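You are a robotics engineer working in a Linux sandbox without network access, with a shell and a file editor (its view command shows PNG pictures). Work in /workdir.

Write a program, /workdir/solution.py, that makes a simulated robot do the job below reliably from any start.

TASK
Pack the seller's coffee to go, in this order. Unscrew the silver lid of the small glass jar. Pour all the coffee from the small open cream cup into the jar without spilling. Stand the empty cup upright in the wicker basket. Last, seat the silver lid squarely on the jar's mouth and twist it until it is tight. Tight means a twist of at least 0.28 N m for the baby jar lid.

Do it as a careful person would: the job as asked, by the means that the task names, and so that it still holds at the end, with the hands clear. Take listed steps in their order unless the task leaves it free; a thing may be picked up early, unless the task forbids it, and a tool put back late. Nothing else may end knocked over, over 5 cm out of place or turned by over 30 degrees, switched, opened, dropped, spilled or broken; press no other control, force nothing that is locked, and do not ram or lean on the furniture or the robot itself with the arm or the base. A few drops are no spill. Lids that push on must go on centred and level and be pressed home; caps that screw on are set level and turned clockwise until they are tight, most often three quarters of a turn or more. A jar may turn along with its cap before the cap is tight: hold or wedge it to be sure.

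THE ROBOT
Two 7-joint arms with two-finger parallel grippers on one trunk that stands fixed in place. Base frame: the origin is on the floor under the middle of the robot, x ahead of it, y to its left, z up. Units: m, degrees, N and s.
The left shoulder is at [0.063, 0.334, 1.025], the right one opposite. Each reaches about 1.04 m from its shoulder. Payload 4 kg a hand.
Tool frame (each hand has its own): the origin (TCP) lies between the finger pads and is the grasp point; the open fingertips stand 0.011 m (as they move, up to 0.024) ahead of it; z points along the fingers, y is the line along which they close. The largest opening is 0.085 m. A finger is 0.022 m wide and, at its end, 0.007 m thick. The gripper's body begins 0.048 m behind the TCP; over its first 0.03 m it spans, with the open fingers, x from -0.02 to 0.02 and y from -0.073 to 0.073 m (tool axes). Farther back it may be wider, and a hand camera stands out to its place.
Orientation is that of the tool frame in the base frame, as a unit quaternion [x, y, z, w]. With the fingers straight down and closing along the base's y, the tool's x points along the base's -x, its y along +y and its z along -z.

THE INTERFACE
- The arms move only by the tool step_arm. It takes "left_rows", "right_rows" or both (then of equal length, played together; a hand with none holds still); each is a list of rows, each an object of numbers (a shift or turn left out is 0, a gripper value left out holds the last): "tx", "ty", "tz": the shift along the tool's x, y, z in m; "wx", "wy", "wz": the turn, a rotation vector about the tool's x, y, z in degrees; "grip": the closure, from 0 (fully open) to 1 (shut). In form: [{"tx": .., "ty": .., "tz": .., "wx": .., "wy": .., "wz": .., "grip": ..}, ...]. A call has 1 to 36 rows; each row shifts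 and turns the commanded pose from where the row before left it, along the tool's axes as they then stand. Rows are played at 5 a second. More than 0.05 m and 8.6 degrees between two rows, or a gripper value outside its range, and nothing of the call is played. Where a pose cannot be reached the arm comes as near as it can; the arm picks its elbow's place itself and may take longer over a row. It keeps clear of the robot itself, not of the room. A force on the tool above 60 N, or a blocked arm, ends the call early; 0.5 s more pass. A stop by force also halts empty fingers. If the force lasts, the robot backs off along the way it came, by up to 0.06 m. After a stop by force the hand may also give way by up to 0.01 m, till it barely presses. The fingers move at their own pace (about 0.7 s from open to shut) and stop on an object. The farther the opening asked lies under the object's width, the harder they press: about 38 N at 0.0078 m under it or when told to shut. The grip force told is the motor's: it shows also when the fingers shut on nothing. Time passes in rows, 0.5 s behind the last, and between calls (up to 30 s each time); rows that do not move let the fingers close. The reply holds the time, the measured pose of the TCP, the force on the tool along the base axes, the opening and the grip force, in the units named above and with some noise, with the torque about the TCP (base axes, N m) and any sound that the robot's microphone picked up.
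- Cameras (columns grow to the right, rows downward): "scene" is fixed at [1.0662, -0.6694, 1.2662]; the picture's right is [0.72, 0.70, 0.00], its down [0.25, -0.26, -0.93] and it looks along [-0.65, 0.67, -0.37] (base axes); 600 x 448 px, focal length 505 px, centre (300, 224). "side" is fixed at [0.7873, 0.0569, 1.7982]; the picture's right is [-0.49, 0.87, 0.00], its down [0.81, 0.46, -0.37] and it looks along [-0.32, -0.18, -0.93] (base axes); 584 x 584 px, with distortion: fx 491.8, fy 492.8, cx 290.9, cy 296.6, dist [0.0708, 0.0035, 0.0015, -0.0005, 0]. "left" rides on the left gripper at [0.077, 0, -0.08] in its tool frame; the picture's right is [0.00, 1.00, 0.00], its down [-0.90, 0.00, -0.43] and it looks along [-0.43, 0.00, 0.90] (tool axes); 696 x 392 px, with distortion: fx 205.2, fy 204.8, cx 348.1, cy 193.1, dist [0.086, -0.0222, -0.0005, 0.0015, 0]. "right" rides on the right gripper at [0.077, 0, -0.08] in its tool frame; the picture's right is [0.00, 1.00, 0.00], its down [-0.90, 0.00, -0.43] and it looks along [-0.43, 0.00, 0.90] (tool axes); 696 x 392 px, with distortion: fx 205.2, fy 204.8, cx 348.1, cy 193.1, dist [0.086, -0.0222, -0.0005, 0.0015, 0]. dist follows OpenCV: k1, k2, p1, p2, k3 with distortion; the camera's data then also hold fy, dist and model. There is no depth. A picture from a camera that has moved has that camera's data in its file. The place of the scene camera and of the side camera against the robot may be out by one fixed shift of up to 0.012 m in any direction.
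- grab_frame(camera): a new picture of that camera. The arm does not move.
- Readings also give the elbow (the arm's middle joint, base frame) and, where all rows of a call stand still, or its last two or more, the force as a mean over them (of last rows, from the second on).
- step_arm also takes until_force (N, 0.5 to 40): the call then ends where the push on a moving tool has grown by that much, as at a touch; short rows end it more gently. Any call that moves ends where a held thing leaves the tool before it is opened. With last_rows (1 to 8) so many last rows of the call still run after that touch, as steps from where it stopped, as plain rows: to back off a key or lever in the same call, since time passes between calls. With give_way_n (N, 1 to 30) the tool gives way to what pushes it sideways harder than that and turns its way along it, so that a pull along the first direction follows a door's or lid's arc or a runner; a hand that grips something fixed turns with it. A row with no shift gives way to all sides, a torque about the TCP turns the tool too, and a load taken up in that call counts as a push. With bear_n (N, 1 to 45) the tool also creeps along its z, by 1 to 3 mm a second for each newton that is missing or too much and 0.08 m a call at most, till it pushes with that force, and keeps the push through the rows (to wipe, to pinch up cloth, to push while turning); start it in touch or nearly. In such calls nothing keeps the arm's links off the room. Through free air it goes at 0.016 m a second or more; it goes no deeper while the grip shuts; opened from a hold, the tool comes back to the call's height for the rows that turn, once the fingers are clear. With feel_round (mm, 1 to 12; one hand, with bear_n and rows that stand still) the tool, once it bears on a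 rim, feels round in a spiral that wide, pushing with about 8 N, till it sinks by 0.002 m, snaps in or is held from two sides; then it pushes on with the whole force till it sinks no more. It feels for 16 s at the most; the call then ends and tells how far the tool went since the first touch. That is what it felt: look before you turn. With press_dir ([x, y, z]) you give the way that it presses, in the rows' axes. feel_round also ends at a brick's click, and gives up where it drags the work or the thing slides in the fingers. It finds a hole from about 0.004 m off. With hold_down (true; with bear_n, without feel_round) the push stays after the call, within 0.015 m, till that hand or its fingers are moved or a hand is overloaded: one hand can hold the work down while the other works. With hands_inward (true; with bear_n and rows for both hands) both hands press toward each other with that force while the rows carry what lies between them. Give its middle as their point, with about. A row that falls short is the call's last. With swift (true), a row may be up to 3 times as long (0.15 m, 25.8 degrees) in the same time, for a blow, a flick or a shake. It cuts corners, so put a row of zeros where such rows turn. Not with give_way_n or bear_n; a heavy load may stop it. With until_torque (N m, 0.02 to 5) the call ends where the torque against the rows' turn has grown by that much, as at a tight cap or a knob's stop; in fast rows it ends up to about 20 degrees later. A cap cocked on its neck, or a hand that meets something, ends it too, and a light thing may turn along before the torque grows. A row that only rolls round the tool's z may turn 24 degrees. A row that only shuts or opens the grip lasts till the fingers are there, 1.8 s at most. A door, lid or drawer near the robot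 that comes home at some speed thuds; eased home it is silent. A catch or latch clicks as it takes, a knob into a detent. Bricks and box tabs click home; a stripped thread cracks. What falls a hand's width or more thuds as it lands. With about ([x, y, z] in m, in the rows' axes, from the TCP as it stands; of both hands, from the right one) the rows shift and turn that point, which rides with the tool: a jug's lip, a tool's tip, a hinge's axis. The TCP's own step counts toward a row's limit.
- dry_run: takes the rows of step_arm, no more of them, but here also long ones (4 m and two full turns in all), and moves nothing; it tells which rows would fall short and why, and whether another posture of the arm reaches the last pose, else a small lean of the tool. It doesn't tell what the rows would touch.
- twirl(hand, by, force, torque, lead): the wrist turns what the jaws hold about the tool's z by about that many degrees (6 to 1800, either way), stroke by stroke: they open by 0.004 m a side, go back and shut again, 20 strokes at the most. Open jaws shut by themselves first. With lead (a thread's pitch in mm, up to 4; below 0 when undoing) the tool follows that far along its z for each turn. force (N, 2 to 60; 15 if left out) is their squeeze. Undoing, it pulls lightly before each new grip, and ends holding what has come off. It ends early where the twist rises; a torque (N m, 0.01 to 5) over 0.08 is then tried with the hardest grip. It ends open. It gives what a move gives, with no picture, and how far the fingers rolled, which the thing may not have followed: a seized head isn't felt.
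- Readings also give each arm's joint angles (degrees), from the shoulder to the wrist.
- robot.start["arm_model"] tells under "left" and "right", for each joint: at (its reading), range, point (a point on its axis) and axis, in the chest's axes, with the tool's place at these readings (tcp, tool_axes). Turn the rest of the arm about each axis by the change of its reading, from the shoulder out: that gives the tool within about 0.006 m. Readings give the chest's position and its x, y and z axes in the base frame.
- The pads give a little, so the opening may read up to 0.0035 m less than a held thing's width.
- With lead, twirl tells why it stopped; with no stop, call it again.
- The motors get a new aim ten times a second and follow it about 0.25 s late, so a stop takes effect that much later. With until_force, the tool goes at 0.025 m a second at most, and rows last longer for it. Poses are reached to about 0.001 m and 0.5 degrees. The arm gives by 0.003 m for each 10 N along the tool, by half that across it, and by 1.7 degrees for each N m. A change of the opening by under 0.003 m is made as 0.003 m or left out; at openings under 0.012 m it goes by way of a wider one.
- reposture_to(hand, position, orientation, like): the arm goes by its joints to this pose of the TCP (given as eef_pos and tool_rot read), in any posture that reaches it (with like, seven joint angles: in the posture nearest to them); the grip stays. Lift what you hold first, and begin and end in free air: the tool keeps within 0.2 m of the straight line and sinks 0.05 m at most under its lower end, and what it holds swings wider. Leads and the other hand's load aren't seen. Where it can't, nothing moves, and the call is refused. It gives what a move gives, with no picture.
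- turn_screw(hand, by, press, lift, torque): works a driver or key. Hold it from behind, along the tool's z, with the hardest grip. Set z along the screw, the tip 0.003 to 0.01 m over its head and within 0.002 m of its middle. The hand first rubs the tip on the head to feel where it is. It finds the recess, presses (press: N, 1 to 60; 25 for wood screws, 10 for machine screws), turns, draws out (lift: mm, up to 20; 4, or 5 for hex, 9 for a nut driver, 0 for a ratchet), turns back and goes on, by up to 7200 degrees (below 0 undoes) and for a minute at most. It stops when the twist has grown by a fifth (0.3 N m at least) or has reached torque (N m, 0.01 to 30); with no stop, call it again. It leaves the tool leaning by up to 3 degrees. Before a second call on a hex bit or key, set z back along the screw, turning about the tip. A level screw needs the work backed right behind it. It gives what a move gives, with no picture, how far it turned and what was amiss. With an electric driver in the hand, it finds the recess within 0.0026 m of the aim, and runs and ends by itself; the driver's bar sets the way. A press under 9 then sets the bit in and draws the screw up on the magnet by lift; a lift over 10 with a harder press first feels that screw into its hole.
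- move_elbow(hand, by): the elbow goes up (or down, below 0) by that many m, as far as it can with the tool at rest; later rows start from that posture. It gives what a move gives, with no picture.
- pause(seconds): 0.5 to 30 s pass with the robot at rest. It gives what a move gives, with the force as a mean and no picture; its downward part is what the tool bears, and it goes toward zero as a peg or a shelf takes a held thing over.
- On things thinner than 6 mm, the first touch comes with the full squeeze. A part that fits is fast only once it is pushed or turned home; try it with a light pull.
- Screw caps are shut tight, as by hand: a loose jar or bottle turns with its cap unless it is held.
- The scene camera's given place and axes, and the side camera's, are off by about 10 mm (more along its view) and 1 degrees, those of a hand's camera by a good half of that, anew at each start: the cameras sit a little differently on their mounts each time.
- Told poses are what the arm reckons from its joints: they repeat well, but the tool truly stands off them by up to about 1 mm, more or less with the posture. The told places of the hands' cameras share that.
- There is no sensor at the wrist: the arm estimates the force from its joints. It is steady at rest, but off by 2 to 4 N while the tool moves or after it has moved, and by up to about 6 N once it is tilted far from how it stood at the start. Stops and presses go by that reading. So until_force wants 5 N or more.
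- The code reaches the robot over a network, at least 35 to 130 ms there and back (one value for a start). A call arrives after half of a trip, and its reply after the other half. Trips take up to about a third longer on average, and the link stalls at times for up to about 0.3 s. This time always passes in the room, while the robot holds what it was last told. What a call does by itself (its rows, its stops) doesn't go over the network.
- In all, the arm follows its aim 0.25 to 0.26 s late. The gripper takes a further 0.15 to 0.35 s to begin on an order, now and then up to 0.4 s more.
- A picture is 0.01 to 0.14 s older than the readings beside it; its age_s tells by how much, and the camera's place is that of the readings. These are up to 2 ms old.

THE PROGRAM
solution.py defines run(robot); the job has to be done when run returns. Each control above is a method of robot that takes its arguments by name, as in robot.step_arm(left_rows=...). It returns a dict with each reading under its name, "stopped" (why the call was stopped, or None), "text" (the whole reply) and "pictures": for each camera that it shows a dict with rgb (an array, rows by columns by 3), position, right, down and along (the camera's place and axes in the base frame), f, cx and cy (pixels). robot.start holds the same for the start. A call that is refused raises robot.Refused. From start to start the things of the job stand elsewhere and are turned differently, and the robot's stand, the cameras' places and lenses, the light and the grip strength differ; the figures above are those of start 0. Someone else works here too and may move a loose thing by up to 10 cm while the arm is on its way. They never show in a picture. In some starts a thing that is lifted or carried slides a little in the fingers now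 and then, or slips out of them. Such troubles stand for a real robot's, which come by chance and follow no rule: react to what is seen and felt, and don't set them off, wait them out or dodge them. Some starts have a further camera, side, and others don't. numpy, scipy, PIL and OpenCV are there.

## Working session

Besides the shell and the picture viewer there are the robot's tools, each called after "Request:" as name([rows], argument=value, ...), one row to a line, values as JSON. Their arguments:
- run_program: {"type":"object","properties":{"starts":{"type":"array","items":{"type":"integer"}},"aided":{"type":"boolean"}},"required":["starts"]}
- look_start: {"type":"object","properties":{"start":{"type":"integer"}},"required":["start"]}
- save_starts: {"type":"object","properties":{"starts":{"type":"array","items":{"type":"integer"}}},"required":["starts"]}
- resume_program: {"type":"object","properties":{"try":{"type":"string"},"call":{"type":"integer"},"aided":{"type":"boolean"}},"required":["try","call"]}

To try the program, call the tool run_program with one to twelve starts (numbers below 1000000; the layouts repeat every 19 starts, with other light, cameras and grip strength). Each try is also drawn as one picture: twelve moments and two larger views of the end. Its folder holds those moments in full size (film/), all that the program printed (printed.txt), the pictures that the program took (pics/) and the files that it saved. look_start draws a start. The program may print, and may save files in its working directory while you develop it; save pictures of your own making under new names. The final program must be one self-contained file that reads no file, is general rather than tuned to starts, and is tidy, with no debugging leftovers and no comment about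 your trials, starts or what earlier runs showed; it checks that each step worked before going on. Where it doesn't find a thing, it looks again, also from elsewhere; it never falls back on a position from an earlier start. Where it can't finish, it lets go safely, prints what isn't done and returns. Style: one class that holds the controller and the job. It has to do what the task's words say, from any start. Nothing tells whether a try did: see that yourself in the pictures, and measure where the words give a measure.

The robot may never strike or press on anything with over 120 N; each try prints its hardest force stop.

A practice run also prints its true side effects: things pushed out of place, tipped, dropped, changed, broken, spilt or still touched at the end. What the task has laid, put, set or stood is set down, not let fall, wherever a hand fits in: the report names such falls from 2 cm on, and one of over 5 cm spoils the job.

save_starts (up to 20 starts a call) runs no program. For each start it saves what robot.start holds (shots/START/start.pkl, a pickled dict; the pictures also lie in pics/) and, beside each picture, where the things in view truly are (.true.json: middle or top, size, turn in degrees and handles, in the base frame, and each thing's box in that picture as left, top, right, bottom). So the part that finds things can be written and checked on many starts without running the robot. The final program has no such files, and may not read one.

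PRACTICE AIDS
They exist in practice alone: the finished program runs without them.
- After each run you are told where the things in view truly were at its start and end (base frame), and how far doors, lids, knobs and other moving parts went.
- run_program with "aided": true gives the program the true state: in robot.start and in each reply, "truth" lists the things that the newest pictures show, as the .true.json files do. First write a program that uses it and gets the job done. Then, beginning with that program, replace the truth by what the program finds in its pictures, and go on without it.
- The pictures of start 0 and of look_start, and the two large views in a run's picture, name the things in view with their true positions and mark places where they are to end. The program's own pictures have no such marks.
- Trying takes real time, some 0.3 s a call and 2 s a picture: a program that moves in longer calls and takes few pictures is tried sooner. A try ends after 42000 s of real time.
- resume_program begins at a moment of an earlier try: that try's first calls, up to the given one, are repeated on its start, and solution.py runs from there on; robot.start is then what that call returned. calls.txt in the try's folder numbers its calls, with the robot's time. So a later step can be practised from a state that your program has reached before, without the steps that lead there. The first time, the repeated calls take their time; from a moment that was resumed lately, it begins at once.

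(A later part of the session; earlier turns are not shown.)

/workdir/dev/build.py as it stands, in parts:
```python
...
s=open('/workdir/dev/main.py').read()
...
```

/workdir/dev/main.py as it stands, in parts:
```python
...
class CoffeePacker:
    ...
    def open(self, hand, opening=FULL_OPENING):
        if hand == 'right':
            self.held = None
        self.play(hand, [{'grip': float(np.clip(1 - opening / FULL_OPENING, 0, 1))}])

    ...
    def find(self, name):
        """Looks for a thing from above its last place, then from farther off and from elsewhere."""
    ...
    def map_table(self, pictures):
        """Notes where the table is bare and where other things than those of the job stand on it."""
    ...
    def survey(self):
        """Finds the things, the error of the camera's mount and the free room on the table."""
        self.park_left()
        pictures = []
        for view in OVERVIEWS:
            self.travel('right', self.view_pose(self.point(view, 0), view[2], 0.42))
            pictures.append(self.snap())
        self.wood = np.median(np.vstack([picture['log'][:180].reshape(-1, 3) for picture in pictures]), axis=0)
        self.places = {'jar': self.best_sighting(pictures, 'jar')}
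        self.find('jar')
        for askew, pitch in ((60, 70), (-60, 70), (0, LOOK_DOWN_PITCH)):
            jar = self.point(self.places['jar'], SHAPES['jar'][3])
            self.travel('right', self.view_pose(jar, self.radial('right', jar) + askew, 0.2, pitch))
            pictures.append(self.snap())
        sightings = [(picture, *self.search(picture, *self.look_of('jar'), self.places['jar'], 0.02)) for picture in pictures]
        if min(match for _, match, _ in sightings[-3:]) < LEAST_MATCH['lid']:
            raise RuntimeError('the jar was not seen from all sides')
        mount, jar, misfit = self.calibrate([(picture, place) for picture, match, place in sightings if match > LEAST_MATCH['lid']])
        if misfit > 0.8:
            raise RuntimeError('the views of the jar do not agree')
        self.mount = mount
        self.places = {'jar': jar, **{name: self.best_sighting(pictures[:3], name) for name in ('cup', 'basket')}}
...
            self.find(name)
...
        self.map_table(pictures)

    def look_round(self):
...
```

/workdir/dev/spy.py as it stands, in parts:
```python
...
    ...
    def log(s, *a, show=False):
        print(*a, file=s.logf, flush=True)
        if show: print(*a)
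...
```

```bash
        return self.point(self.places['jar'] if jar is None else jar, height), self.aim(azimuth, 90)

''')
s=rep(s,"self.lid_pose(places['jar'], azimuth + share * STROKE)","self.lid_pose(azimuth + share * STROKE, places['jar'])")
s=rep(s,"    def calibrate(",'''    def expect(self, name):
        if not self.stays(name):
            raise RuntimeError(f'the {name} was moved')

    def calibrate(''')
s=sub(s,"    def pouring_way",None,'''    def pouring_way(self, side, azimuth, tilts):
        """Poses that tip the cup over a front corner, that lip staying over the jar's mouth."""
        top, axes = self.grip
        spout = self.heading(90 * np.round(self.azimuth(axes[2]) / 90) + 45 * side)
        rim = self.outline(*SHAPES['cup'][:3], 360)
        lip = top + axes @ rim[np.argmax(rim @ spout)]
        way = []
        for tilt in tilts:
            tipped = self.turn(np.cross(UP, spout), tilt) @ axes.T
            swing = self.turn(UP, azimuth - self.azimuth(tipped[:, 2]))
            gap = np.interp(tilt, [0, 20, 30, 40, 50, 70], [0.064, 0.059, 0.052, 0.041, 0.031, 0.021])
            over = self.point(self.places['jar'], MOUTH_HEIGHT + gap) - 0.007 * swing @ spout
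            way.append((over - swing @ tipped @ lip, swing @ tipped))
        return way

    def backed_off(self, pose, distance):
        return pose[0] - distance * (self.heading(self.azimuth(pose[1][:, 2])) - 0.2 * UP), pose[1]

    def pour_choice(self):
        """The corner to pour over and the hand's azimuth that keep the wrist best within its range."""
        obstacles = self.obstacles(['cup', 'jar'])
        hand = self.hand_points(self.held_width)
        options = []
        for side in (-1, 1):
            for askew in (-50, -35, -20, 20, 35, 50):
                azimuth = self.radial('right', self.places['jar']) + askew
                pour = self.pouring_way(side, azimuth, range(0, 113, 8))
                joints, room = self.reading['right_joint angles'], self.clearance(hand, pour[::2], obstacles)
                for pose in self.soft_way(self.backed_off(pour[0], 0.09)):
                    joints, spare = self.posture('right', pose, joints)
                    room = min(room, spare + 0.02)
                for pose in pour:
                    joints, spare = self.posture('right', pose, joints)
                    room = min(room, spare, 0.003 * abs(joints[5]))
                swing = self.wrap(azimuth - self.azimuth(self.pose('right')[1][:, 2]))
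                options.append((room - 0.00005 * abs(swing), side, azimuth))
        return max(options)[1:]

    def pour(self):
        if not self.cup_full:
            return
        if not self.jar_open:
            self.unscrew()
        self.make_room(cup_to_take=True)
        self.take('cup', 0.085)
        self.check_grip(0.012, 16)
        for _ in range(ATTEMPTS):
            side, azimuth = self.pour_choice()
            for distance in (0.09, 0.05):
                self.glide(self.backed_off(self.pouring_way(side, azimuth, [0])[0], distance))
                if not self.stays('jar'):
                    break
            else:
                break
        else:
            raise RuntimeError('the jar keeps moving')
        self.check_grip(0.012, 16)
        self.glide(self.pouring_way(side, azimuth, [0])[0])
        self.move('right', self.pouring_way(side, azimuth, np.r_[1, 3, 6, np.arange(9, 112, 3.2)]), turn=8.5)
        self.call('pause', seconds=2.5)
        self.move('right', self.pouring_way(side, azimuth, np.arange(108, -1, -4)), turn=8.5)
        self.glide(self.backed_off(self.pose('right'), 0.1))
        (top, axes), (position, rotation), picture = self.in_hand(), self.pose('right'), self.snap()
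        if self.shows_coffee(picture, position + rotation @ (top - 0.045 * axes[:, 2])):
            raise RuntimeError('there is still coffee in the cup')
        self.cup_full = False

    def basket_pose(self):
        """The pose in which the held cup stands in the basket with most room round the hand."""
        basket = self.places['basket']
        obstacles = self.obstacles(['cup'])
        hand = self.hand_points(self.opening_for(self.held_width))
        options = []
        for askew in range(-60, 61, 15):
            azimuth = self.radial('right', basket) + askew
            for beyond in (0, 0.01, 0.02):
                pose = self.standing_pose([*(basket + beyond * self.heading(azimuth))[:2], azimuth], BASKET_FLOOR)
                room = min(self.clearance(hand, [pose], obstacles), self.spare_reach('right', [self.raised(pose, 0.13)]))
                options.append((room - 0.3 * beyond - 0.003 * (askew / 60) ** 2, pose))
        room, pose = max(options, key=lambda option: option[0])
        if room < 0:
            raise RuntimeError('the cup cannot be put into the basket')
        return pose

    def cup_is_in_basket(self):
        return np.linalg.norm(self.places['cup'][:2] - self.places['basket'][:2]) < 0.06

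    def stow_cup(self):
        if self.held is None:
            if self.cup_is_in_basket():
                return
            self.take('cup', 0.085)
        self.in_hand()
        self.find('basket')
        self.glide(self.raised(self.basket_pose(), 0.13), shift=0.03, turn=7)
        self.in_hand()
        pose = self.basket_pose()
        self.places['cup'] = pose[0]
        self.glide(self.raised(pose, 0.1))
        self.put(pose)
        self.find('basket')
        self.find('cup')
        if not self.cup_is_in_basket():
            raise RuntimeError('the cup is not in the basket')

    def clear_lid_from_jar(self):
        """Moves the lid away if it lies where the left hand is to hold the jar."""
        others = {name: place for name, place in self.places.items() if name != 'lid'}
        room, azimuth = self.best_hold(self.places)
        holder = self.holder_way(self.places['jar'], azimuth)
        if room < min(0.014, self.best_hold(others)[0]) or self.best_grasp('lid', self.places, holder)[0] < 0.01:
            self.take('lid', 0.1)
            self.put_aside(self.holder_way(self.places['jar'], self.best_hold(others)[1]))
            self.find('lid')
            self.find('jar')

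    def shut_jar(self):
        self.unscrew()
        self.find('lid')
        self.find('jar')
        if not self.shows_coffee(self.snap(), self.point(self.places['jar'], 0.01)):
            raise RuntimeError('there is no coffee in the jar')
        self.clear_lid_from_jar()
        self.make_room(cup_to_take=False)
        azimuth = self.hold_jar()
        self.take('lid', 0.085)
        self.seat_lid(azimuth)
        if self.tighten(azimuth) < 180:
            raise RuntimeError('the lid sits askew')
        self.open('right', 0.072)
        self.rise('right')
        self.expect('jar')
        self.release_jar()
        self.find('jar')

    def seat_lid(self, azimuth):
        """Sets the held lid level on the jar and lets it sink onto the thread."""
        place, foot = [*self.places['jar'][:2], azimuth + STROKE / 2], SHAPES['jar'][3] - SHAPES['lid'][3] + 0.003
        self.check_grip(0.01, 9)
        self.glide(self.at_height(self.standing_pose(place, foot), self.pose('right')[0][2]), shift=0.03, turn=7)
        self.check_grip(0.01, 9)
        self.glide(self.raised(self.standing_pose(place, foot), 0.02))
        self.check_grip(0.01, 9)
        seat = self.standing_pose(place, foot)
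        self.glide(self.raised(seat, 0.014))
        self.push('right', [self.raised(seat, -0.006)], shift=0.001, until_force=6)
        if self.pose('right')[0][2] > seat[0][2] + 0.004:
            self.play('right', [{}] * 4, bear_n=10, feel_round=4)
        if self.pose('right')[0][2] > seat[0][2] + 0.004:
            raise RuntimeError('the lid does not find its seat')
        self.held, self.jar_open = None, False
        del self.places['lid']

    def tighten(self, azimuth):
        """Turns the seated lid in small steps till both wrists feel that it is tight; returns the turn it took."""
        step, twists = 8, []
        for _ in range(9):
            sunk = min(len(twists) * step / 360 * THREAD_LEAD, 0.003)
            self.regrip_lid(self.raised(self.lid_pose(azimuth + STROKE / 2), 0.003 - sunk))
            left_at_rest = self.reading['left_ft_torque'][2]
            for _ in range(STROKE // step):
                sink = step / 360 * THREAD_LEAD if sunk < 0.003 else 0.0
                if self.play('right', [{'wz': step / 2, 'tz': sink / 2}] * 2 + [{}] * 2):
                    raise RuntimeError('the hand was stopped while it turned the lid')
                twists.append((self.reading['right_ft_torque'][2] - self.reading['left_ft_torque'][2] + left_at_rest) / 2)
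                if len(twists) > 1 and min(twists[-2:]) > 0.5 or len(twists) > 4 and np.mean(twists[-5:]) > 0.38:
                    return len(twists) * step
        raise RuntimeError('the lid does not get tight')

    def attempt(self, step):
        """Does a step, if need be several times over, and tells whether it worked."""
        for attempt in range(ATTEMPTS):
            try:
                if attempt > 0 and step != self.survey:
                    self.look_round()
                step()
                return True
            except RuntimeError as trouble:
                print(f'Trouble: {trouble}.')
                with suppress(RuntimeError):
                    self.let_go()
        return False

    def work(self):
        steps = [(self.survey, 'finding the things'), (self.unscrew, 'unscrewing the lid'),
                 (self.pour, 'pouring the coffee'), (self.stow_cup, 'standing the cup in the basket'),
                 (self.shut_jar, 'screwing the lid on tight')]
        for index, (step, _) in enumerate(steps):
            if not self.attempt(step):
                print('Not done: ' + ', '.join(words for _, words in steps[index:]) + '.')
                return
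        print('The coffee is packed.')


def run(robot):
    CoffeePacker(robot).work()
''')
open('dev/main.py','w').write(s)
E
cat > dev/build.py <<'E'
import sys
s=open('/workdir/dev/main.py').read()
if len(sys.argv)>1 and __name__=='__main__': open('/workdir/solution.py','w').write(s+''.join(open('/workdir/dev/%s.py'%a).read() for a in sys.argv[1:] if a!='final'))
E
cat > dev/spy.py <<'E'

import pickle, traceback, time
class Spy(CoffeePacker):
    def __init__(s, robot):
        super().__init__(robot); s.shots = []; s.n = 0; s.logf = open('log.txt', 'w'); s.truth = {}; s.slid = []
    def log(s, *a, show=False):
        print(*a, file=s.logf, flush=True)
        if show: print(*a)
    def who(s):
        return '>'.join(f.name for f in traceback.extract_stack()[-9:-2] if f.name not in ('run', 'work', 'call', 'play', 'push', '<module>', 'main', '_run_code', '_run_module_as_main', 'move', 'attempt'))
    def call(s, control, **a):
        try: super().call(control, **a)
        finally: s.n += 1
        r = s.reading
        h = 'left' if 'left_rows' in a or a.get('hand') == 'left' else 'right'
        ex = ' / '.join(l for l in r['text'].split('\n') if l and not l.startswith(('left_', 'right_', 'chest', 't:', 'left joints', 'right joints')))
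        if control != 'grab_frame':
            s.log(s.n, '%.1f' % r['t'], s.who(), h[0], r[h + '_eef_pos'], 'q', np.round(r[h + '_joint angles']).astype(int).tolist(), 'F', r[h + '_contact_force'], 'Tz', r['right_ft_torque'][2], r['left_ft_torque'][2], 'w', r[h + '_grip_width'], r[h + '_finger_force'], ex[:200])
            if ex and 'as much as was asked' not in ex: print(s.n, s.who(), ex[:160])
        else:
            s.shots.append(dict(tag=s.who(), n=s.n, pic=dict(r['pictures']['right']), places=dict(s.places), held=s.held, open=s.jar_open, full=s.cup_full, grip=s.grip, mount=s.mount, wood=s.wood, state={k: v for k, v in r.items() if k not in ('pictures', 'text', 'truth')}))
        for t in (r.get('truth') or []):
            if isinstance(t, dict) and 'centre' in t:
                o = s.truth.get(t['name']); s.truth[t['name']] = t
                if not o or np.linalg.norm(np.subtract(o['centre'], t['centre'])) > 0.002 or o['tilt'] != t['tilt']: s.log('      TRUE', t['name'], t['centre'], t['yaw'], t['tilt'])
        if control == 'grab_frame': s.shots[-1]['truth'] = dict(s.truth)
    def search(s, picture, look, height, place, span=0.0):
        t0 = time.process_time(); m, p = super().search(picture, look, height, place, span)
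        s.log('     see', s.n, '#%d' % (len(s.shots) - 1), look, height, 'span', span, '%.2f' % m, np.round(p, 4).tolist(), '%.1fs' % (time.process_time() - t0)); return m, p
    def stays(s, name):
        old = s.places[name]; ok = super().stays(name)
        if not ok: s.log('MOVED', name, np.round(old, 3), np.round(s.places[name], 3), 'call', s.n, s.who(), show=True)
        return ok
    def calibrate(s, sightings):
        r = super().calibrate(sightings); s.log('   calib', len(sightings), np.round(r[0], 4), r[1], r[2]); return r
    def in_hand(s):
        top, axes = super().in_hand(); t0, a0 = s.first_grip
        tilt = np.degrees(np.cross(a0[:, 2], axes[:, 2])[1]); d = (top - t0) * 1e3
        s.log('   in hand', s.held, s.n, np.round(d, 1), 'tilt %.1f' % tilt); s.slid.append('%s%.0f/%.0f' % (s.held[0], np.linalg.norm(d), tilt))
        return top, axes
    def tighten(s, azimuth):
        r = super().tighten(azimuth); s.log('turn', r, show=True); return r
    def let_go(s):
        s.log('LET GO', s.n, traceback.format_exc()); print('  at call', s.n); super().let_go()
def run(robot):
    a = Spy(robot)
    try: a.work()
    finally: print('t=%.0f' % a.reading['t'], a.n, ' '.join(a.slid)); pickle.dump(a.shots, open('shots.pkl', 'wb'))
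E
cat > dev/vt10.py <<'E'
exec(open('dev/data.py').read())
from build import s as SRC
exec(SRC)
import json,time
class Rb: start={}
M=json.load(open('dev/mounts.json'))
ims=[];labs=[]
for k,S in list(runs('01[0234]').items())[int(sys.argv[1])::2]:
    a=CoffeePacker(Rb)
    P=[a.prepare(s['pic']) for s in S[:6]]
    a.wood=np.median(np.vstack([p['log'][:180].reshape(-1,3) for p in P[:3]]),axis=0)
    T={}
    for s in S[:6]: T.update(s['truth'])
    out=[]
    for n in('jar','cup','basket'):
        t0=time.time(); a.places[n]=a.best_sighting(P[:3],n); a.mount=np.array(M[k])
        out.append('%s %.0fmm %.0fdeg %.1fs'%(n,np.linalg.norm(a.places[n][:2]-T[N[n]]['centre'][:2])*1e3,(a.places[n][2]-T[N[n]]['yaw']+90)%180-90 if n!='jar' else 0,time.time()-t0))
    a.map_table(P)
    print(k,*out,'hold %.3f %d'%a.best_hold(a.places),'cup %.3f'%a.best_grasp('cup',a.places)[0],np.round(a.free_spot('lid',a.places['jar'],a.holder_way(a.places['jar'],a.best_hold(a.places)[1]))[:2]-a.places['jar'][:2],2),flush=True)
    im=np.zeros((60,140,3),'u1')
    ix=lambda p:(np.clip(((1.0-p[:,0])*100).astype(int),0,59),np.clip(((0.62-p[:,1])*100).astype(int),0,139))
    im[ix(a.bare_table.data+.001)]=(150,190,220)
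    for z in np.unique(a.clutter[:,2]): im[ix(a.clutter[a.clutter[:,2]==z]+.001)]=(255-int((z-.8)*2500),0,int((z-.8)*2500))
    for n,pl in a.places.items(): im[ix(a.surface(n,pl))]=(0,200,0)
    ims.append(cv2.resize(im,None,fx=4,fy=4,interpolation=0)); labs.append(k)
mont(ims,'m%s.png'%sys.argv[1],3,1,labs)
E
python3 dev/vt10.py 0 & python3 dev/vt10.py 1; wait
```

```text
010_start20 jar 4mm 0deg 0.5s cup 1mm 1deg 3.1s basket 2mm -5deg 0.8s hold 0.030 -10 cup 0.029 [ 0.   -0.14]
010_start19 jar 2mm 0deg 0.6s cup 1mm 1deg 3.3s basket 2mm -0deg 0.9s hold 0.030 -10 cup 0.030 [-0.04 -0.16]
010_start22 jar 3mm 0deg 0.6s cup 0mm 0deg 2.8s basket 2mm -1deg 1.0s hold 0.014 -20 cup 0.028 [ 0.   -0.24]
010_start21 jar 8mm 0deg 0.6s cup 1mm -0deg 3.1s basket 3mm -1deg 0.9s hold 0.027 20 cup 0.025 [ 0.   -0.18]
010_start24 jar 4mm 0deg 0.6s cup 1mm -2deg 3.0s basket 4mm -4deg 0.9s hold 0.030 -10 cup 0.029 [-0.06 -0.32]
010_start23 jar 6mm 0deg 0.5s cup 0mm -0deg 3.1s basket 1mm -1deg 1.0s hold 0.030 -10 cup 0.029 [ 0.   -0.14]
010_start26 jar 7mm 0deg 0.5s cup 1mm -1deg 2.8s basket 4mm -3deg 0.8s hold 0.019 -30 cup 0.027 [-0.04 -0.22]
010_start25 jar 12mm 0deg 0.5s cup 0mm -1deg 2.9s basket 2mm 3deg 0.8s hold 0.030 -10 cup 0.029 [ 0.04 -0.18]
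010_start28 jar 6mm 0deg 0.5s cup 1mm 1deg 2.8s basket 3mm 4deg 0.7s hold 0.030 -10 cup 0.030 [ 0.   -0.14]
010_start27 jar 5mm 0deg 0.6s cup 1mm 0deg 3.0s basket 3mm 1deg 0.9s hold 0.029 10 cup 0.030 [-0.04 -0.18]
013_start30 jar 8mm 0deg 0.5s cup 0mm -1deg 2.8s basket 2mm -5deg 0.8s hold 0.015 -70 cup 0.030 [-0.04 -0.12]
012_start38 jar 1mm 0deg 0.5s cup 0mm 1deg 3.1s basket 1mm -0deg 1.0s hold 0.030 -10 cup 0.026 [-0.04 -0.16]
013_start39 jar 4mm 0deg 0.5s cup 2mm 1deg 2.6s basket 2mm -4deg 0.8s hold 0.030 -10 cup 0.029 [ 0.   -0.14]
013_start34 jar 5mm 0deg 0.5s cup 1mm 1deg 3.0s basket 3mm 2deg 0.8s hold 0.005 -40 cup 0.024 [ 0.  -0.2]
013_start44 jar 10mm 0deg 0.5s cup 1mm -1deg 3.0s basket 2mm 2deg 0.8s hold 0.030 -10 cup 0.029 [ 0.   -0.26]
013_start40 jar 5mm 0deg 0.5s cup 1mm -0deg 3.2s basket 3mm -0deg 0.9s hold 0.015 20 cup 0.025 [ 0.   -0.18]
014_start46 jar 10mm 0deg 0.5s cup 2mm 1deg 3.0s basket 3mm 1deg 0.8s hold 0.029 20 cup 0.030 [-0.06 -0.2 ]
013_start45 jar 3mm 0deg 0.5s cup 0mm -1deg 2.8s basket 2mm -2deg 0.8s hold 0.019 -30 cup 0.024 [-0.06 -0.2 ]
014_start51 jar 5mm 0deg 0.5s cup 1mm -0deg 2.9s basket 2mm 0deg 0.9s hold 0.030 -10 cup 0.029 [ 0.   -0.16]
014_start49 jar 3mm 0deg 0.5s cup 1mm -2deg 2.7s basket 3mm -5deg 0.8s hold 0.018 -80 cup 0.030 [-0.04 -0.12]
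014_start58 jar 3mm 0deg 0.5s cup 1mm 1deg 2.8s basket 2mm -4deg 0.8s hold 0.030 -10 cup 0.029 [ 0.   -0.14]
014_start56 jar 2mm 0deg 0.5s cup 1mm 1deg 2.5s basket 12mm -19deg 0.8s hold 0.029 -10 cup 0.029 [-0.08 -0.24]
014_start59 jar 7mm 0deg 0.5s cup 1mm -0deg 3.2s basket 2mm -1deg 0.9s hold 0.021 20 cup 0.025 [ 0.   -0.18]
```

View /workdir/m0.png

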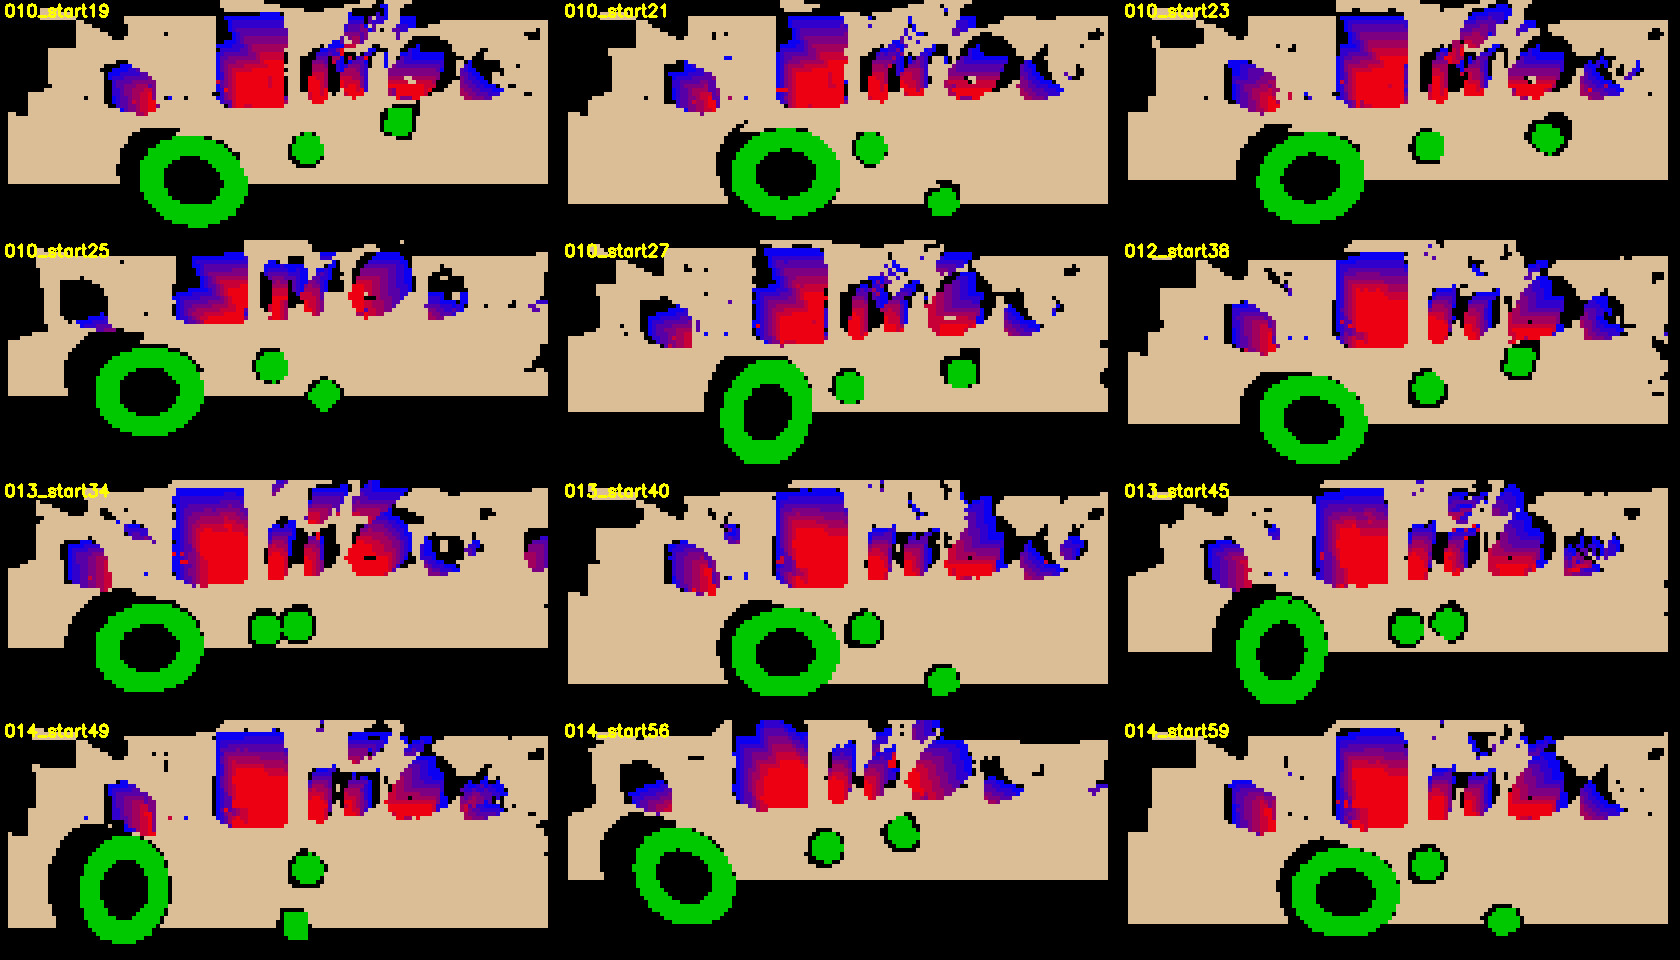

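```bash
cd /workdir && python3 - <<'E'
p='dev/main.py'; s=open(p).read()
a="""        self.find('basket')
        self.find('cup')
        self.map_table(pictures)
"""
b="""        for name in ('basket', 'cup'):
            from_afar = self.places[name]
            self.find(name)
            if np.linalg.norm(self.places[name][:2] - from_afar[:2]) > 0.025:
                raise RuntimeError(f'the {name} was moved')
        self.map_table(pictures)
"""
assert s.count(a)==1; open(p,'w').write(s.replace(a,b))
E
python3 dev/build.py spy && python3 -c "import ast;ast.parse(open('solution.py').read())" && python3 -m pyflakes dev/main.py 2>&1 | head
```

```text
python3.13: No module named pyflakes
```

Request:
run_program(starts=[60,61,62,66], aided=true)

```text
start 60: the program crashed; ended at 14 s after 2 calls; force stops 0; side effects: none; picture: runs/015_start60/film.png
truly, at the start (base frame, m): baby jar middle [0.63, -0.05, 0.831], turned 180.0 degrees; snack cup middle [0.59, -0.155, 0.826], turned -26.0 degrees; wicker basket top [0.579, 0.214, 0.807], turned 180.0 degrees; wicker basket middle [0.579, 0.214, 0.841], turned 180.0 degrees; baby jar lid middle [0.63, -0.05, 0.858], turned 180.0 degrees
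truly, at the end (base frame, m): baby jar middle [0.63, -0.05, 0.831], turned 180.0 degrees; snack cup middle [0.59, -0.155, 0.826], turned -26.0 degrees; wicker basket top [0.579, 0.214, 0.807], turned 180.0 degrees; baby jar lid middle [0.63, -0.05, 0.858], turned 180.0 degrees; salt-labeled shaker flap middle [0.77, -0.167, 0.865], turned to -0.0 degrees (shut 0.0, open 120.0); mixing bowl lid middle [0.816, -0.51, 0.878], turned -90.0 degrees
truly, parts that move: salt-labeled shaker flap turns from 0 (shut) to 120 (open) degrees: -0 at the start, -0 to -0 on the way, -0 at the end
t=14 2 
Traceback (most recent call last):
  File "solution.py", line 1081, in run
    try: a.work()
         ~~~~~~^^
  File "solution.py", line 1027, in work
    if not self.attempt(step):
           ~~~~~~~~~~~~^^^^^^
  File "solution.py", line 1014, in attempt
    step()
    ~~~~^^
  File "solution.py", line 778, in survey
    self.travel('right', self.view_pose(self.point(view, 0), view[2], 0.42))
    ~~~~~~~~~~~^^^^^^^^^^^^^^^^^^^^^^^^^^^^^^^^^^^^^^^^^^^^^^^^^^^^^^^^^^^^^
  File "solution.py", line 256, in travel
    self.call('reposture_to', hand=hand, position=pose[0].tolist(), like=joints.tolist(),
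    ~~~~~~~~~^^^^^^^^^^^^^^^^^^^^^^^^^^^^^^^^^^^^^^^^^^^^^^^^^^^^^^^^^^^^^^^^^^^^^^^^^^^^
  File "solution.py", line 1059, in call
    if not o or np.linalg.norm(np.subtract(o['centre'], t['centre'])) > 0.002 or o['tilt'] != t['tilt']: s.log('      TRUE', t['name'], t['centre'], t['yaw'], t['tilt'])
                                                                                                                                                     ~^^^^^^^
KeyError: 'yaw'

start 61: the program crashed; ended at 14 s after 2 calls; force stops 0; side effects: none; picture: runs/015_start61/film.png
truly, at the start (base frame, m): baby jar middle [0.63, -0.15, 0.831], turned 180.0 degrees; snack cup middle [0.654, -0.448, 0.826], turned -125.0 degrees; wicker basket top [0.555, 0.141, 0.807], turned 102.0 degrees; wicker basket middle [0.555, 0.141, 0.841], turned 102.0 degrees
truly, at the end (base frame, m): baby jar middle [0.63, -0.15, 0.831], turned 180.0 degrees; snack cup middle [0.654, -0.448, 0.826], turned -125.0 degrees; wicker basket top [0.555, 0.141, 0.807], turned 102.0 degrees; baby jar lid middle [0.63, -0.15, 0.858], turned 180.0 degrees; salt-labeled shaker flap middle [0.77, -0.267, 0.865], turned to -0.0 degrees (shut 0.0, open 120.0); salt-labeled shaker top middle [0.79, -0.265, 0.858], turned -176.0 degrees; pepper-labeled shaker flap middle [0.766, -0.178, 0.865], turned to -0.0 degrees (shut 0.0, open 120.0); salt-labeled shaker middle [0.79, -0.265, 0.83], turned -176.0 degrees
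truly, parts that move: salt-labeled shaker flap turns from 0 (shut) to 120 (open) degrees: -0 at the start, -0 to -0 on the way, -0 at the end; pepper-labeled shaker flap turns from 0 (shut) to 120 (open) degrees: -0 at the start, -0 to -0 on the way, -0 at the end
t=14 2 
Traceback (most recent call last):
  File "solution.py", line 1081, in run
    try: a.work()
         ~~~~~~^^
  File "solution.py", line 1027, in work
    if not self.attempt(step):
           ~~~~~~~~~~~~^^^^^^
  File "solution.py", line 1014, in attempt
    step()
    ~~~~^^
  File "solution.py", line 778, in survey
    self.travel('right', self.view_pose(self.point(view, 0), view[2], 0.42))
    ~~~~~~~~~~~^^^^^^^^^^^^^^^^^^^^^^^^^^^^^^^^^^^^^^^^^^^^^^^^^^^^^^^^^^^^^
  File "solution.py", line 256, in travel
    self.call('reposture_to', hand=hand, position=pose[0].tolist(), like=joints.tolist(),
    ~~~~~~~~~^^^^^^^^^^^^^^^^^^^^^^^^^^^^^^^^^^^^^^^^^^^^^^^^^^^^^^^^^^^^^^^^^^^^^^^^^^^^
  File "solution.py", line 1059, in call
    if not o or np.linalg.norm(np.subtract(o['centre'], t['centre'])) > 0.002 or o['tilt'] != t['tilt']: s.log('      TRUE', t['name'], t['centre'], t['yaw'], t['tilt'])
                                                                                                                                                     ~^^^^^^^
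KeyError: 'yaw'

start 62: the program crashed; ended at 14 s after 2 calls; force stops 0; side effects: none; picture: runs/015_start62/film.png
truly, at the start (base frame, m): baby jar middle [0.63, -0.1, 0.831], turned 180.0 degrees; snack cup middle [0.644, -0.328, 0.826], turned 124.0 degrees; wicker basket top [0.565, 0.219, 0.807], turned 68.0 degrees; wicker basket middle [0.565, 0.219, 0.841], turned 68.0 degrees; baby jar lid middle [0.63, -0.1, 0.858], turned 180.0 degrees; scale power switch middle [0.764, 0.102, 0.822], slid to 0.0 (shut 0.0, open 0.008)
truly, at the end (base frame, m): baby jar middle [0.63, -0.1, 0.831], turned 180.0 degrees; snack cup middle [0.644, -0.328, 0.826], turned 124.0 degrees; wicker basket top [0.565, 0.219, 0.807], turned 68.0 degrees; baby jar lid middle [0.63, -0.1, 0.858], turned 180.0 degrees; salt-labeled shaker flap middle [0.77, -0.217, 0.865], turned to -0.0 degrees (shut 0.0, open 120.0); salt-labeled shaker top middle [0.79, -0.215, 0.858], turned -176.0 degrees; serving bowl middle [0.81, -0.365, 0.83], turned 180.0 degrees
truly, parts that move: scale power switch slides from 0 (shut) to 8 (open) mm: 0 at the start, 0 to 0 on the way, 0 at the end; salt-labeled shaker flap turns from 0 (shut) to 120 (open) degrees: -0 at the start, -0 to -0 on the way, -0 at the end
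t=14 2 
Traceback (most recent call last):
  File "solution.py", line 1081, in run
    try: a.work()
         ~~~~~~^^
  File "solution.py", line 1027, in work
    if not self.attempt(step):
           ~~~~~~~~~~~~^^^^^^
  File "solution.py", line 1014, in attempt
    step()
    ~~~~^^
  File "solution.py", line 778, in survey
    self.travel('right', self.view_pose(self.point(view, 0), view[2], 0.42))
    ~~~~~~~~~~~^^^^^^^^^^^^^^^^^^^^^^^^^^^^^^^^^^^^^^^^^^^^^^^^^^^^^^^^^^^^^
  File "solution.py", line 256, in travel
    self.call('reposture_to', hand=hand, position=pose[0].tolist(), like=joints.tolist(),
    ~~~~~~~~~^^^^^^^^^^^^^^^^^^^^^^^^^^^^^^^^^^^^^^^^^^^^^^^^^^^^^^^^^^^^^^^^^^^^^^^^^^^^
  File "solution.py", line 1059, in call
    if not o or np.linalg.norm(np.subtract(o['centre'], t['centre'])) > 0.002 or o['tilt'] != t['tilt']: s.log('      TRUE', t['name'], t['centre'], t['yaw'], t['tilt'])
                                                                                                                                                     ~^^^^^^^
KeyError: 'yaw'

start 66: the program crashed; ended at 17 s after 4 calls; force stops 0; side effects: none; picture: runs/015_start66/film.png
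truly, at the start (base frame, m): baby jar middle [0.68, -0.1, 0.831], turned 180.0 degrees; snack cup middle [0.599, -0.338, 0.826], turned -94.0 degrees; wicker basket top [0.622, 0.272, 0.807], turned 93.0 degrees
truly, at the end (base frame, m): baby jar middle [0.68, -0.1, 0.831], turned 180.0 degrees; snack cup middle [0.599, -0.338, 0.826], turned -94.0 degrees; wicker basket top [0.622, 0.272, 0.807], turned 93.0 degrees; baby jar lid middle [0.68, -0.1, 0.858], turned 180.0 degrees; pepper-labeled shaker flap middle [0.816, -0.128, 0.865], turned to -0.0 degrees (shut 0.0, open 120.0); salt-labeled shaker flap middle [0.82, -0.217, 0.865], turned to -0.0 degrees (shut 0.0, open 120.0); pepper-labeled shaker top middle [0.84, -0.13, 0.858], turned 175.0 degrees; salt-labeled shaker top middle [0.84, -0.215, 0.858], turned -176.0 degrees; pepper-labeled shaker middle [0.84, -0.13, 0.83], turned 175.0 degrees; salt-labeled shaker middle [0.84, -0.215, 0.83], turned -176.0 degrees; kitchen scale tare button middle [0.814, -0.02, 0.819], slid to -0.0 (shut 0.0, open 0.002)
truly, parts that move: pepper-labeled shaker flap turns from 0 (shut) to 120 (open) degrees: -0 at the start, -0 to -0 on the way, -0 at the end; salt-labeled shaker flap turns from 0 (shut) to 120 (open) degrees: -0 at the start, -0 to -0 on the way, -0 at the end; kitchen scale tare button slides from 0 (shut) to 2 (open) mm: -0 at the start, -0 to -0 on the way, -0 at the end
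t=17 4 
Traceback (most recent call last):
  File "solution.py", line 1081, in run
    try: a.work()
         ~~~~~~^^
  File "solution.py", line 1027, in work
    if not self.attempt(step):
           ~~~~~~~~~~~~^^^^^^
  File "solution.py", line 1014, in attempt
    step()
    ~~~~^^
  File "solution.py", line 778, in survey
    self.travel('right', self.view_pose(self.point(view, 0), view[2], 0.42))
    ~~~~~~~~~~~^^^^^^^^^^^^^^^^^^^^^^^^^^^^^^^^^^^^^^^^^^^^^^^^^^^^^^^^^^^^^
  File "solution.py", line 261, in travel
    self.move(hand, [pose])
    ~~~~~~~~~^^^^^^^^^^^^^^
  File "solution.py", line 231, in move
    if self.push(hand, way, shift, turn, **options):
       ~~~~~~~~~^^^^^^^^^^^^^^^^^^^^^^^^^^^^^^^^^^^
  File "solution.py", line 227, in push
    return self.play(hand, self.rows(self.pose(hand), way, shift, turn), **options)
           ~~~~~~~~~^^^^^^^^^^^^^^^^^^^^^^^^^^^^^^^^^^^^^^^^^^^^^^^^^^^^^^^^^^^^^^^
  File "solution.py", line 209, in play
    self.call('step_arm', **{f'{hand}_rows': rows[first:first + 36]}, **options)
    ~~~~~~~~~^^^^^^^^^^^^^^^^^^^^^^^^^^^^^^^^^^^^^^^^^^^^^^^^^^^^^^^^^^^^^^^^^^^
  File "solution.py", line 1059, in call
    if not o or np.linalg.norm(np.subtract(o['centre'], t['centre'])) > 0.002 or o['tilt'] != t['tilt']: s.log('      TRUE', t['name'], t['centre'], t['yaw'], t['tilt'])
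                                                                                                                                                     ~^^^^^^^
KeyError: 'yaw'
```

```bash
cd /workdir && sed -i "s/if isinstance(t, dict) and 'centre' in t:/if isinstance(t, dict) and 'centre' in t and 'yaw' in t and 'tilt' in t:/" dev/spy.py && python3 dev/build.py spy && wc -l dev/main.py && grep -c "    def " dev/main.py && grep "    def " dev/main.py | sed 's/(.*//' | sort | uniq -d; rm -rf runs/015_*
```

```text
1034 dev/main.py
101
        def errors
```

Request:
run_program(starts=[60,61], aided=true)

```text
start 60: the program ran to its end; ended at 278 s after 153 calls; force stops 0; side effects: none; picture: runs/016_start60/film.png
truly, at the start (base frame, m): baby jar middle [0.63, -0.05, 0.831], turned 180.0 degrees; snack cup middle [0.59, -0.155, 0.826], turned -26.0 degrees; wicker basket top [0.579, 0.214, 0.807], turned 180.0 degrees; wicker basket middle [0.579, 0.214, 0.841], turned 180.0 degrees; baby jar lid middle [0.63, -0.05, 0.858], turned 180.0 degrees
truly, at the end (base frame, m): baby jar middle [0.63, -0.05, 0.831], turned 180.0 degrees; snack cup middle [0.593, 0.227, 0.833], turned -43.0 degrees; wicker basket top [0.579, 0.214, 0.807], turned 180.0 degrees; baby jar lid middle [0.632, -0.289, 0.807], turned 125.0 degrees; salt-labeled shaker flap middle [0.77, -0.167, 0.865], turned to -0.0 degrees (shut 0.0, open 120.0); serving bowl middle [0.81, -0.315, 0.83], turned 180.0 degrees; salt-labeled shaker top middle [0.79, -0.165, 0.858], turned -176.0 degrees; salt-labeled shaker middle [0.79, -0.165, 0.83], turned -176.0 degrees; pepper-labeled shaker flap middle [0.766, -0.078, 0.865], turned to -0.0 degrees (shut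 0.0, open 120.0); pepper-labeled shaker top middle [0.79, -0.08, 0.858], turned 175.0 degrees; pepper-labeled shaker middle [0.79, -0.08, 0.83], turned 175.0 degrees; mixing bowl lid middle [0.816, -0.51, 0.878], turned -90.0 degrees; mixing bowl middle [0.82, -0.51, 0.84], turned -90.0 degrees; kitchen scale tare button middle [0.764, 0.03, 0.819], slid to -0.0 (shut 0.0, open 0.002); custard bowl middle [0.97, -0.34, 0.823], turned -90.0 degrees; custard bowl lid middle [0.956, -0.21, 0.805], turned -90.0 degrees
truly, parts that move: salt-labeled shaker flap turns from 0 (shut) to 120 (open) degrees: -0 at the start, -0 to -0 on the way, -0 at the end; pepper-labeled shaker flap turns from 0 (shut) to 120 (open) degrees: -0 at the start, -0 to -0 on the way, -0 at the end; kitchen scale tare button slides from 0 (shut) to 2 (open) mm: -0 at the start, -0 to -0 on the way, -0 at the end; scale power switch slides from 0 (shut) to 8 (open) mm: 0 at the start, 0 to 0 on the way, 0 at the end; dial turns from 0 (shut) to 355 (open) degrees: 0 at the start, 0 to 0 on the way, 0 at the end
Trouble: the cup is not in the basket.
  at call 103
Trouble: there is no room to take the cup.
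  at call 115
Trouble: there is no room to take the cup.
  at call 127
Trouble: there is no room to take the cup.
  at call 139
Trouble: there is no room to take the cup.
  at call 151
Not done: standing the cup in the basket, screwing the lid on tight.
t=278 153 l2/-4 l3/-5 c1/2 c1/2 c2/-5 c2/-4 c2/-4

start 61: the program ran to its end; ended at 296 s after 156 calls; force stops 0; side effects: none; picture: runs/016_start61/film.png
truly, at the start (base frame, m): baby jar middle [0.63, -0.15, 0.831], turned 180.0 degrees; snack cup middle [0.654, -0.448, 0.826], turned -125.0 degrees; wicker basket top [0.555, 0.141, 0.807], turned 102.0 degrees; wicker basket middle [0.555, 0.141, 0.841], turned 102.0 degrees
truly, at the end (base frame, m): baby jar middle [0.63, -0.149, 0.831], turned -178.0 degrees; snack cup middle [0.572, 0.15, 0.833], turned -75.0 degrees; wicker basket top [0.555, 0.141, 0.807], turned 102.0 degrees; baby jar lid middle [0.63, -0.309, 0.807], turned 113.0 degrees; salt-labeled shaker flap middle [0.77, -0.267, 0.865], turned to -0.0 degrees (shut 0.0, open 120.0); salt-labeled shaker top middle [0.79, -0.265, 0.858], turned -176.0 degrees; pepper-labeled shaker flap middle [0.766, -0.178, 0.865], turned to -0.0 degrees (shut 0.0, open 120.0); salt-labeled shaker middle [0.79, -0.265, 0.83], turned -176.0 degrees; pepper-labeled shaker top middle [0.79, -0.18, 0.858], turned 175.0 degrees; pepper-labeled shaker middle [0.79, -0.18, 0.83], turned 175.0 degrees; serving bowl middle [0.81, -0.415, 0.83], turned 180.0 degrees; kitchen scale tare button middle [0.764, -0.07, 0.819], slid to -0.0 (shut 0.0, open 0.002); mixing bowl lid middle [0.816, -0.61, 0.878], turned -90.0 degrees; custard bowl lid middle [0.956, -0.31, 0.805], turned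 -90.0 degrees; mixing bowl middle [0.82, -0.61, 0.84], turned -90.0 degrees; kitchen scale middle [0.85, -0.015, 0.809], turned -90.0 degrees
truly, parts that move: salt-labeled shaker flap turns from 0 (shut) to 120 (open) degrees: -0 at the start, -0 to -0 on the way, -0 at the end; pepper-labeled shaker flap turns from 0 (shut) to 120 (open) degrees: -0 at the start, -0 to -0 on the way, -0 at the end; kitchen scale tare button slides from 0 (shut) to 2 (open) mm: -0 at the start, -0 to -0 on the way, -0 at the end; scale power switch slides from 0 (shut) to 8 (open) mm: 0 at the start, 0 to 0 on the way, 0 at the end; dial turns from 0 (shut) to 355 (open) degrees: 0 at the start, 0 to 0 on the way, 0 at the end
Trouble: the cup is not in the basket.
  at call 103
MOVED cup [ 0.781 -0.407 76.956] [ 0.803 -0.412 72.377] call 118 stow_cup>take
Trouble: there is no room to take the cup.
  at call 118
Trouble: there is no room to take the cup.
  at call 130
Trouble: there is no room to take the cup.
  at call 142
Trouble: there is no room to take the cup.
  at call 154
Not done: standing the cup in the basket, screwing the lid on tight.
t=296 156 l1/-3 l3/-5 c1/3 c1/3 c1/0 c1/1 c1/2
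```

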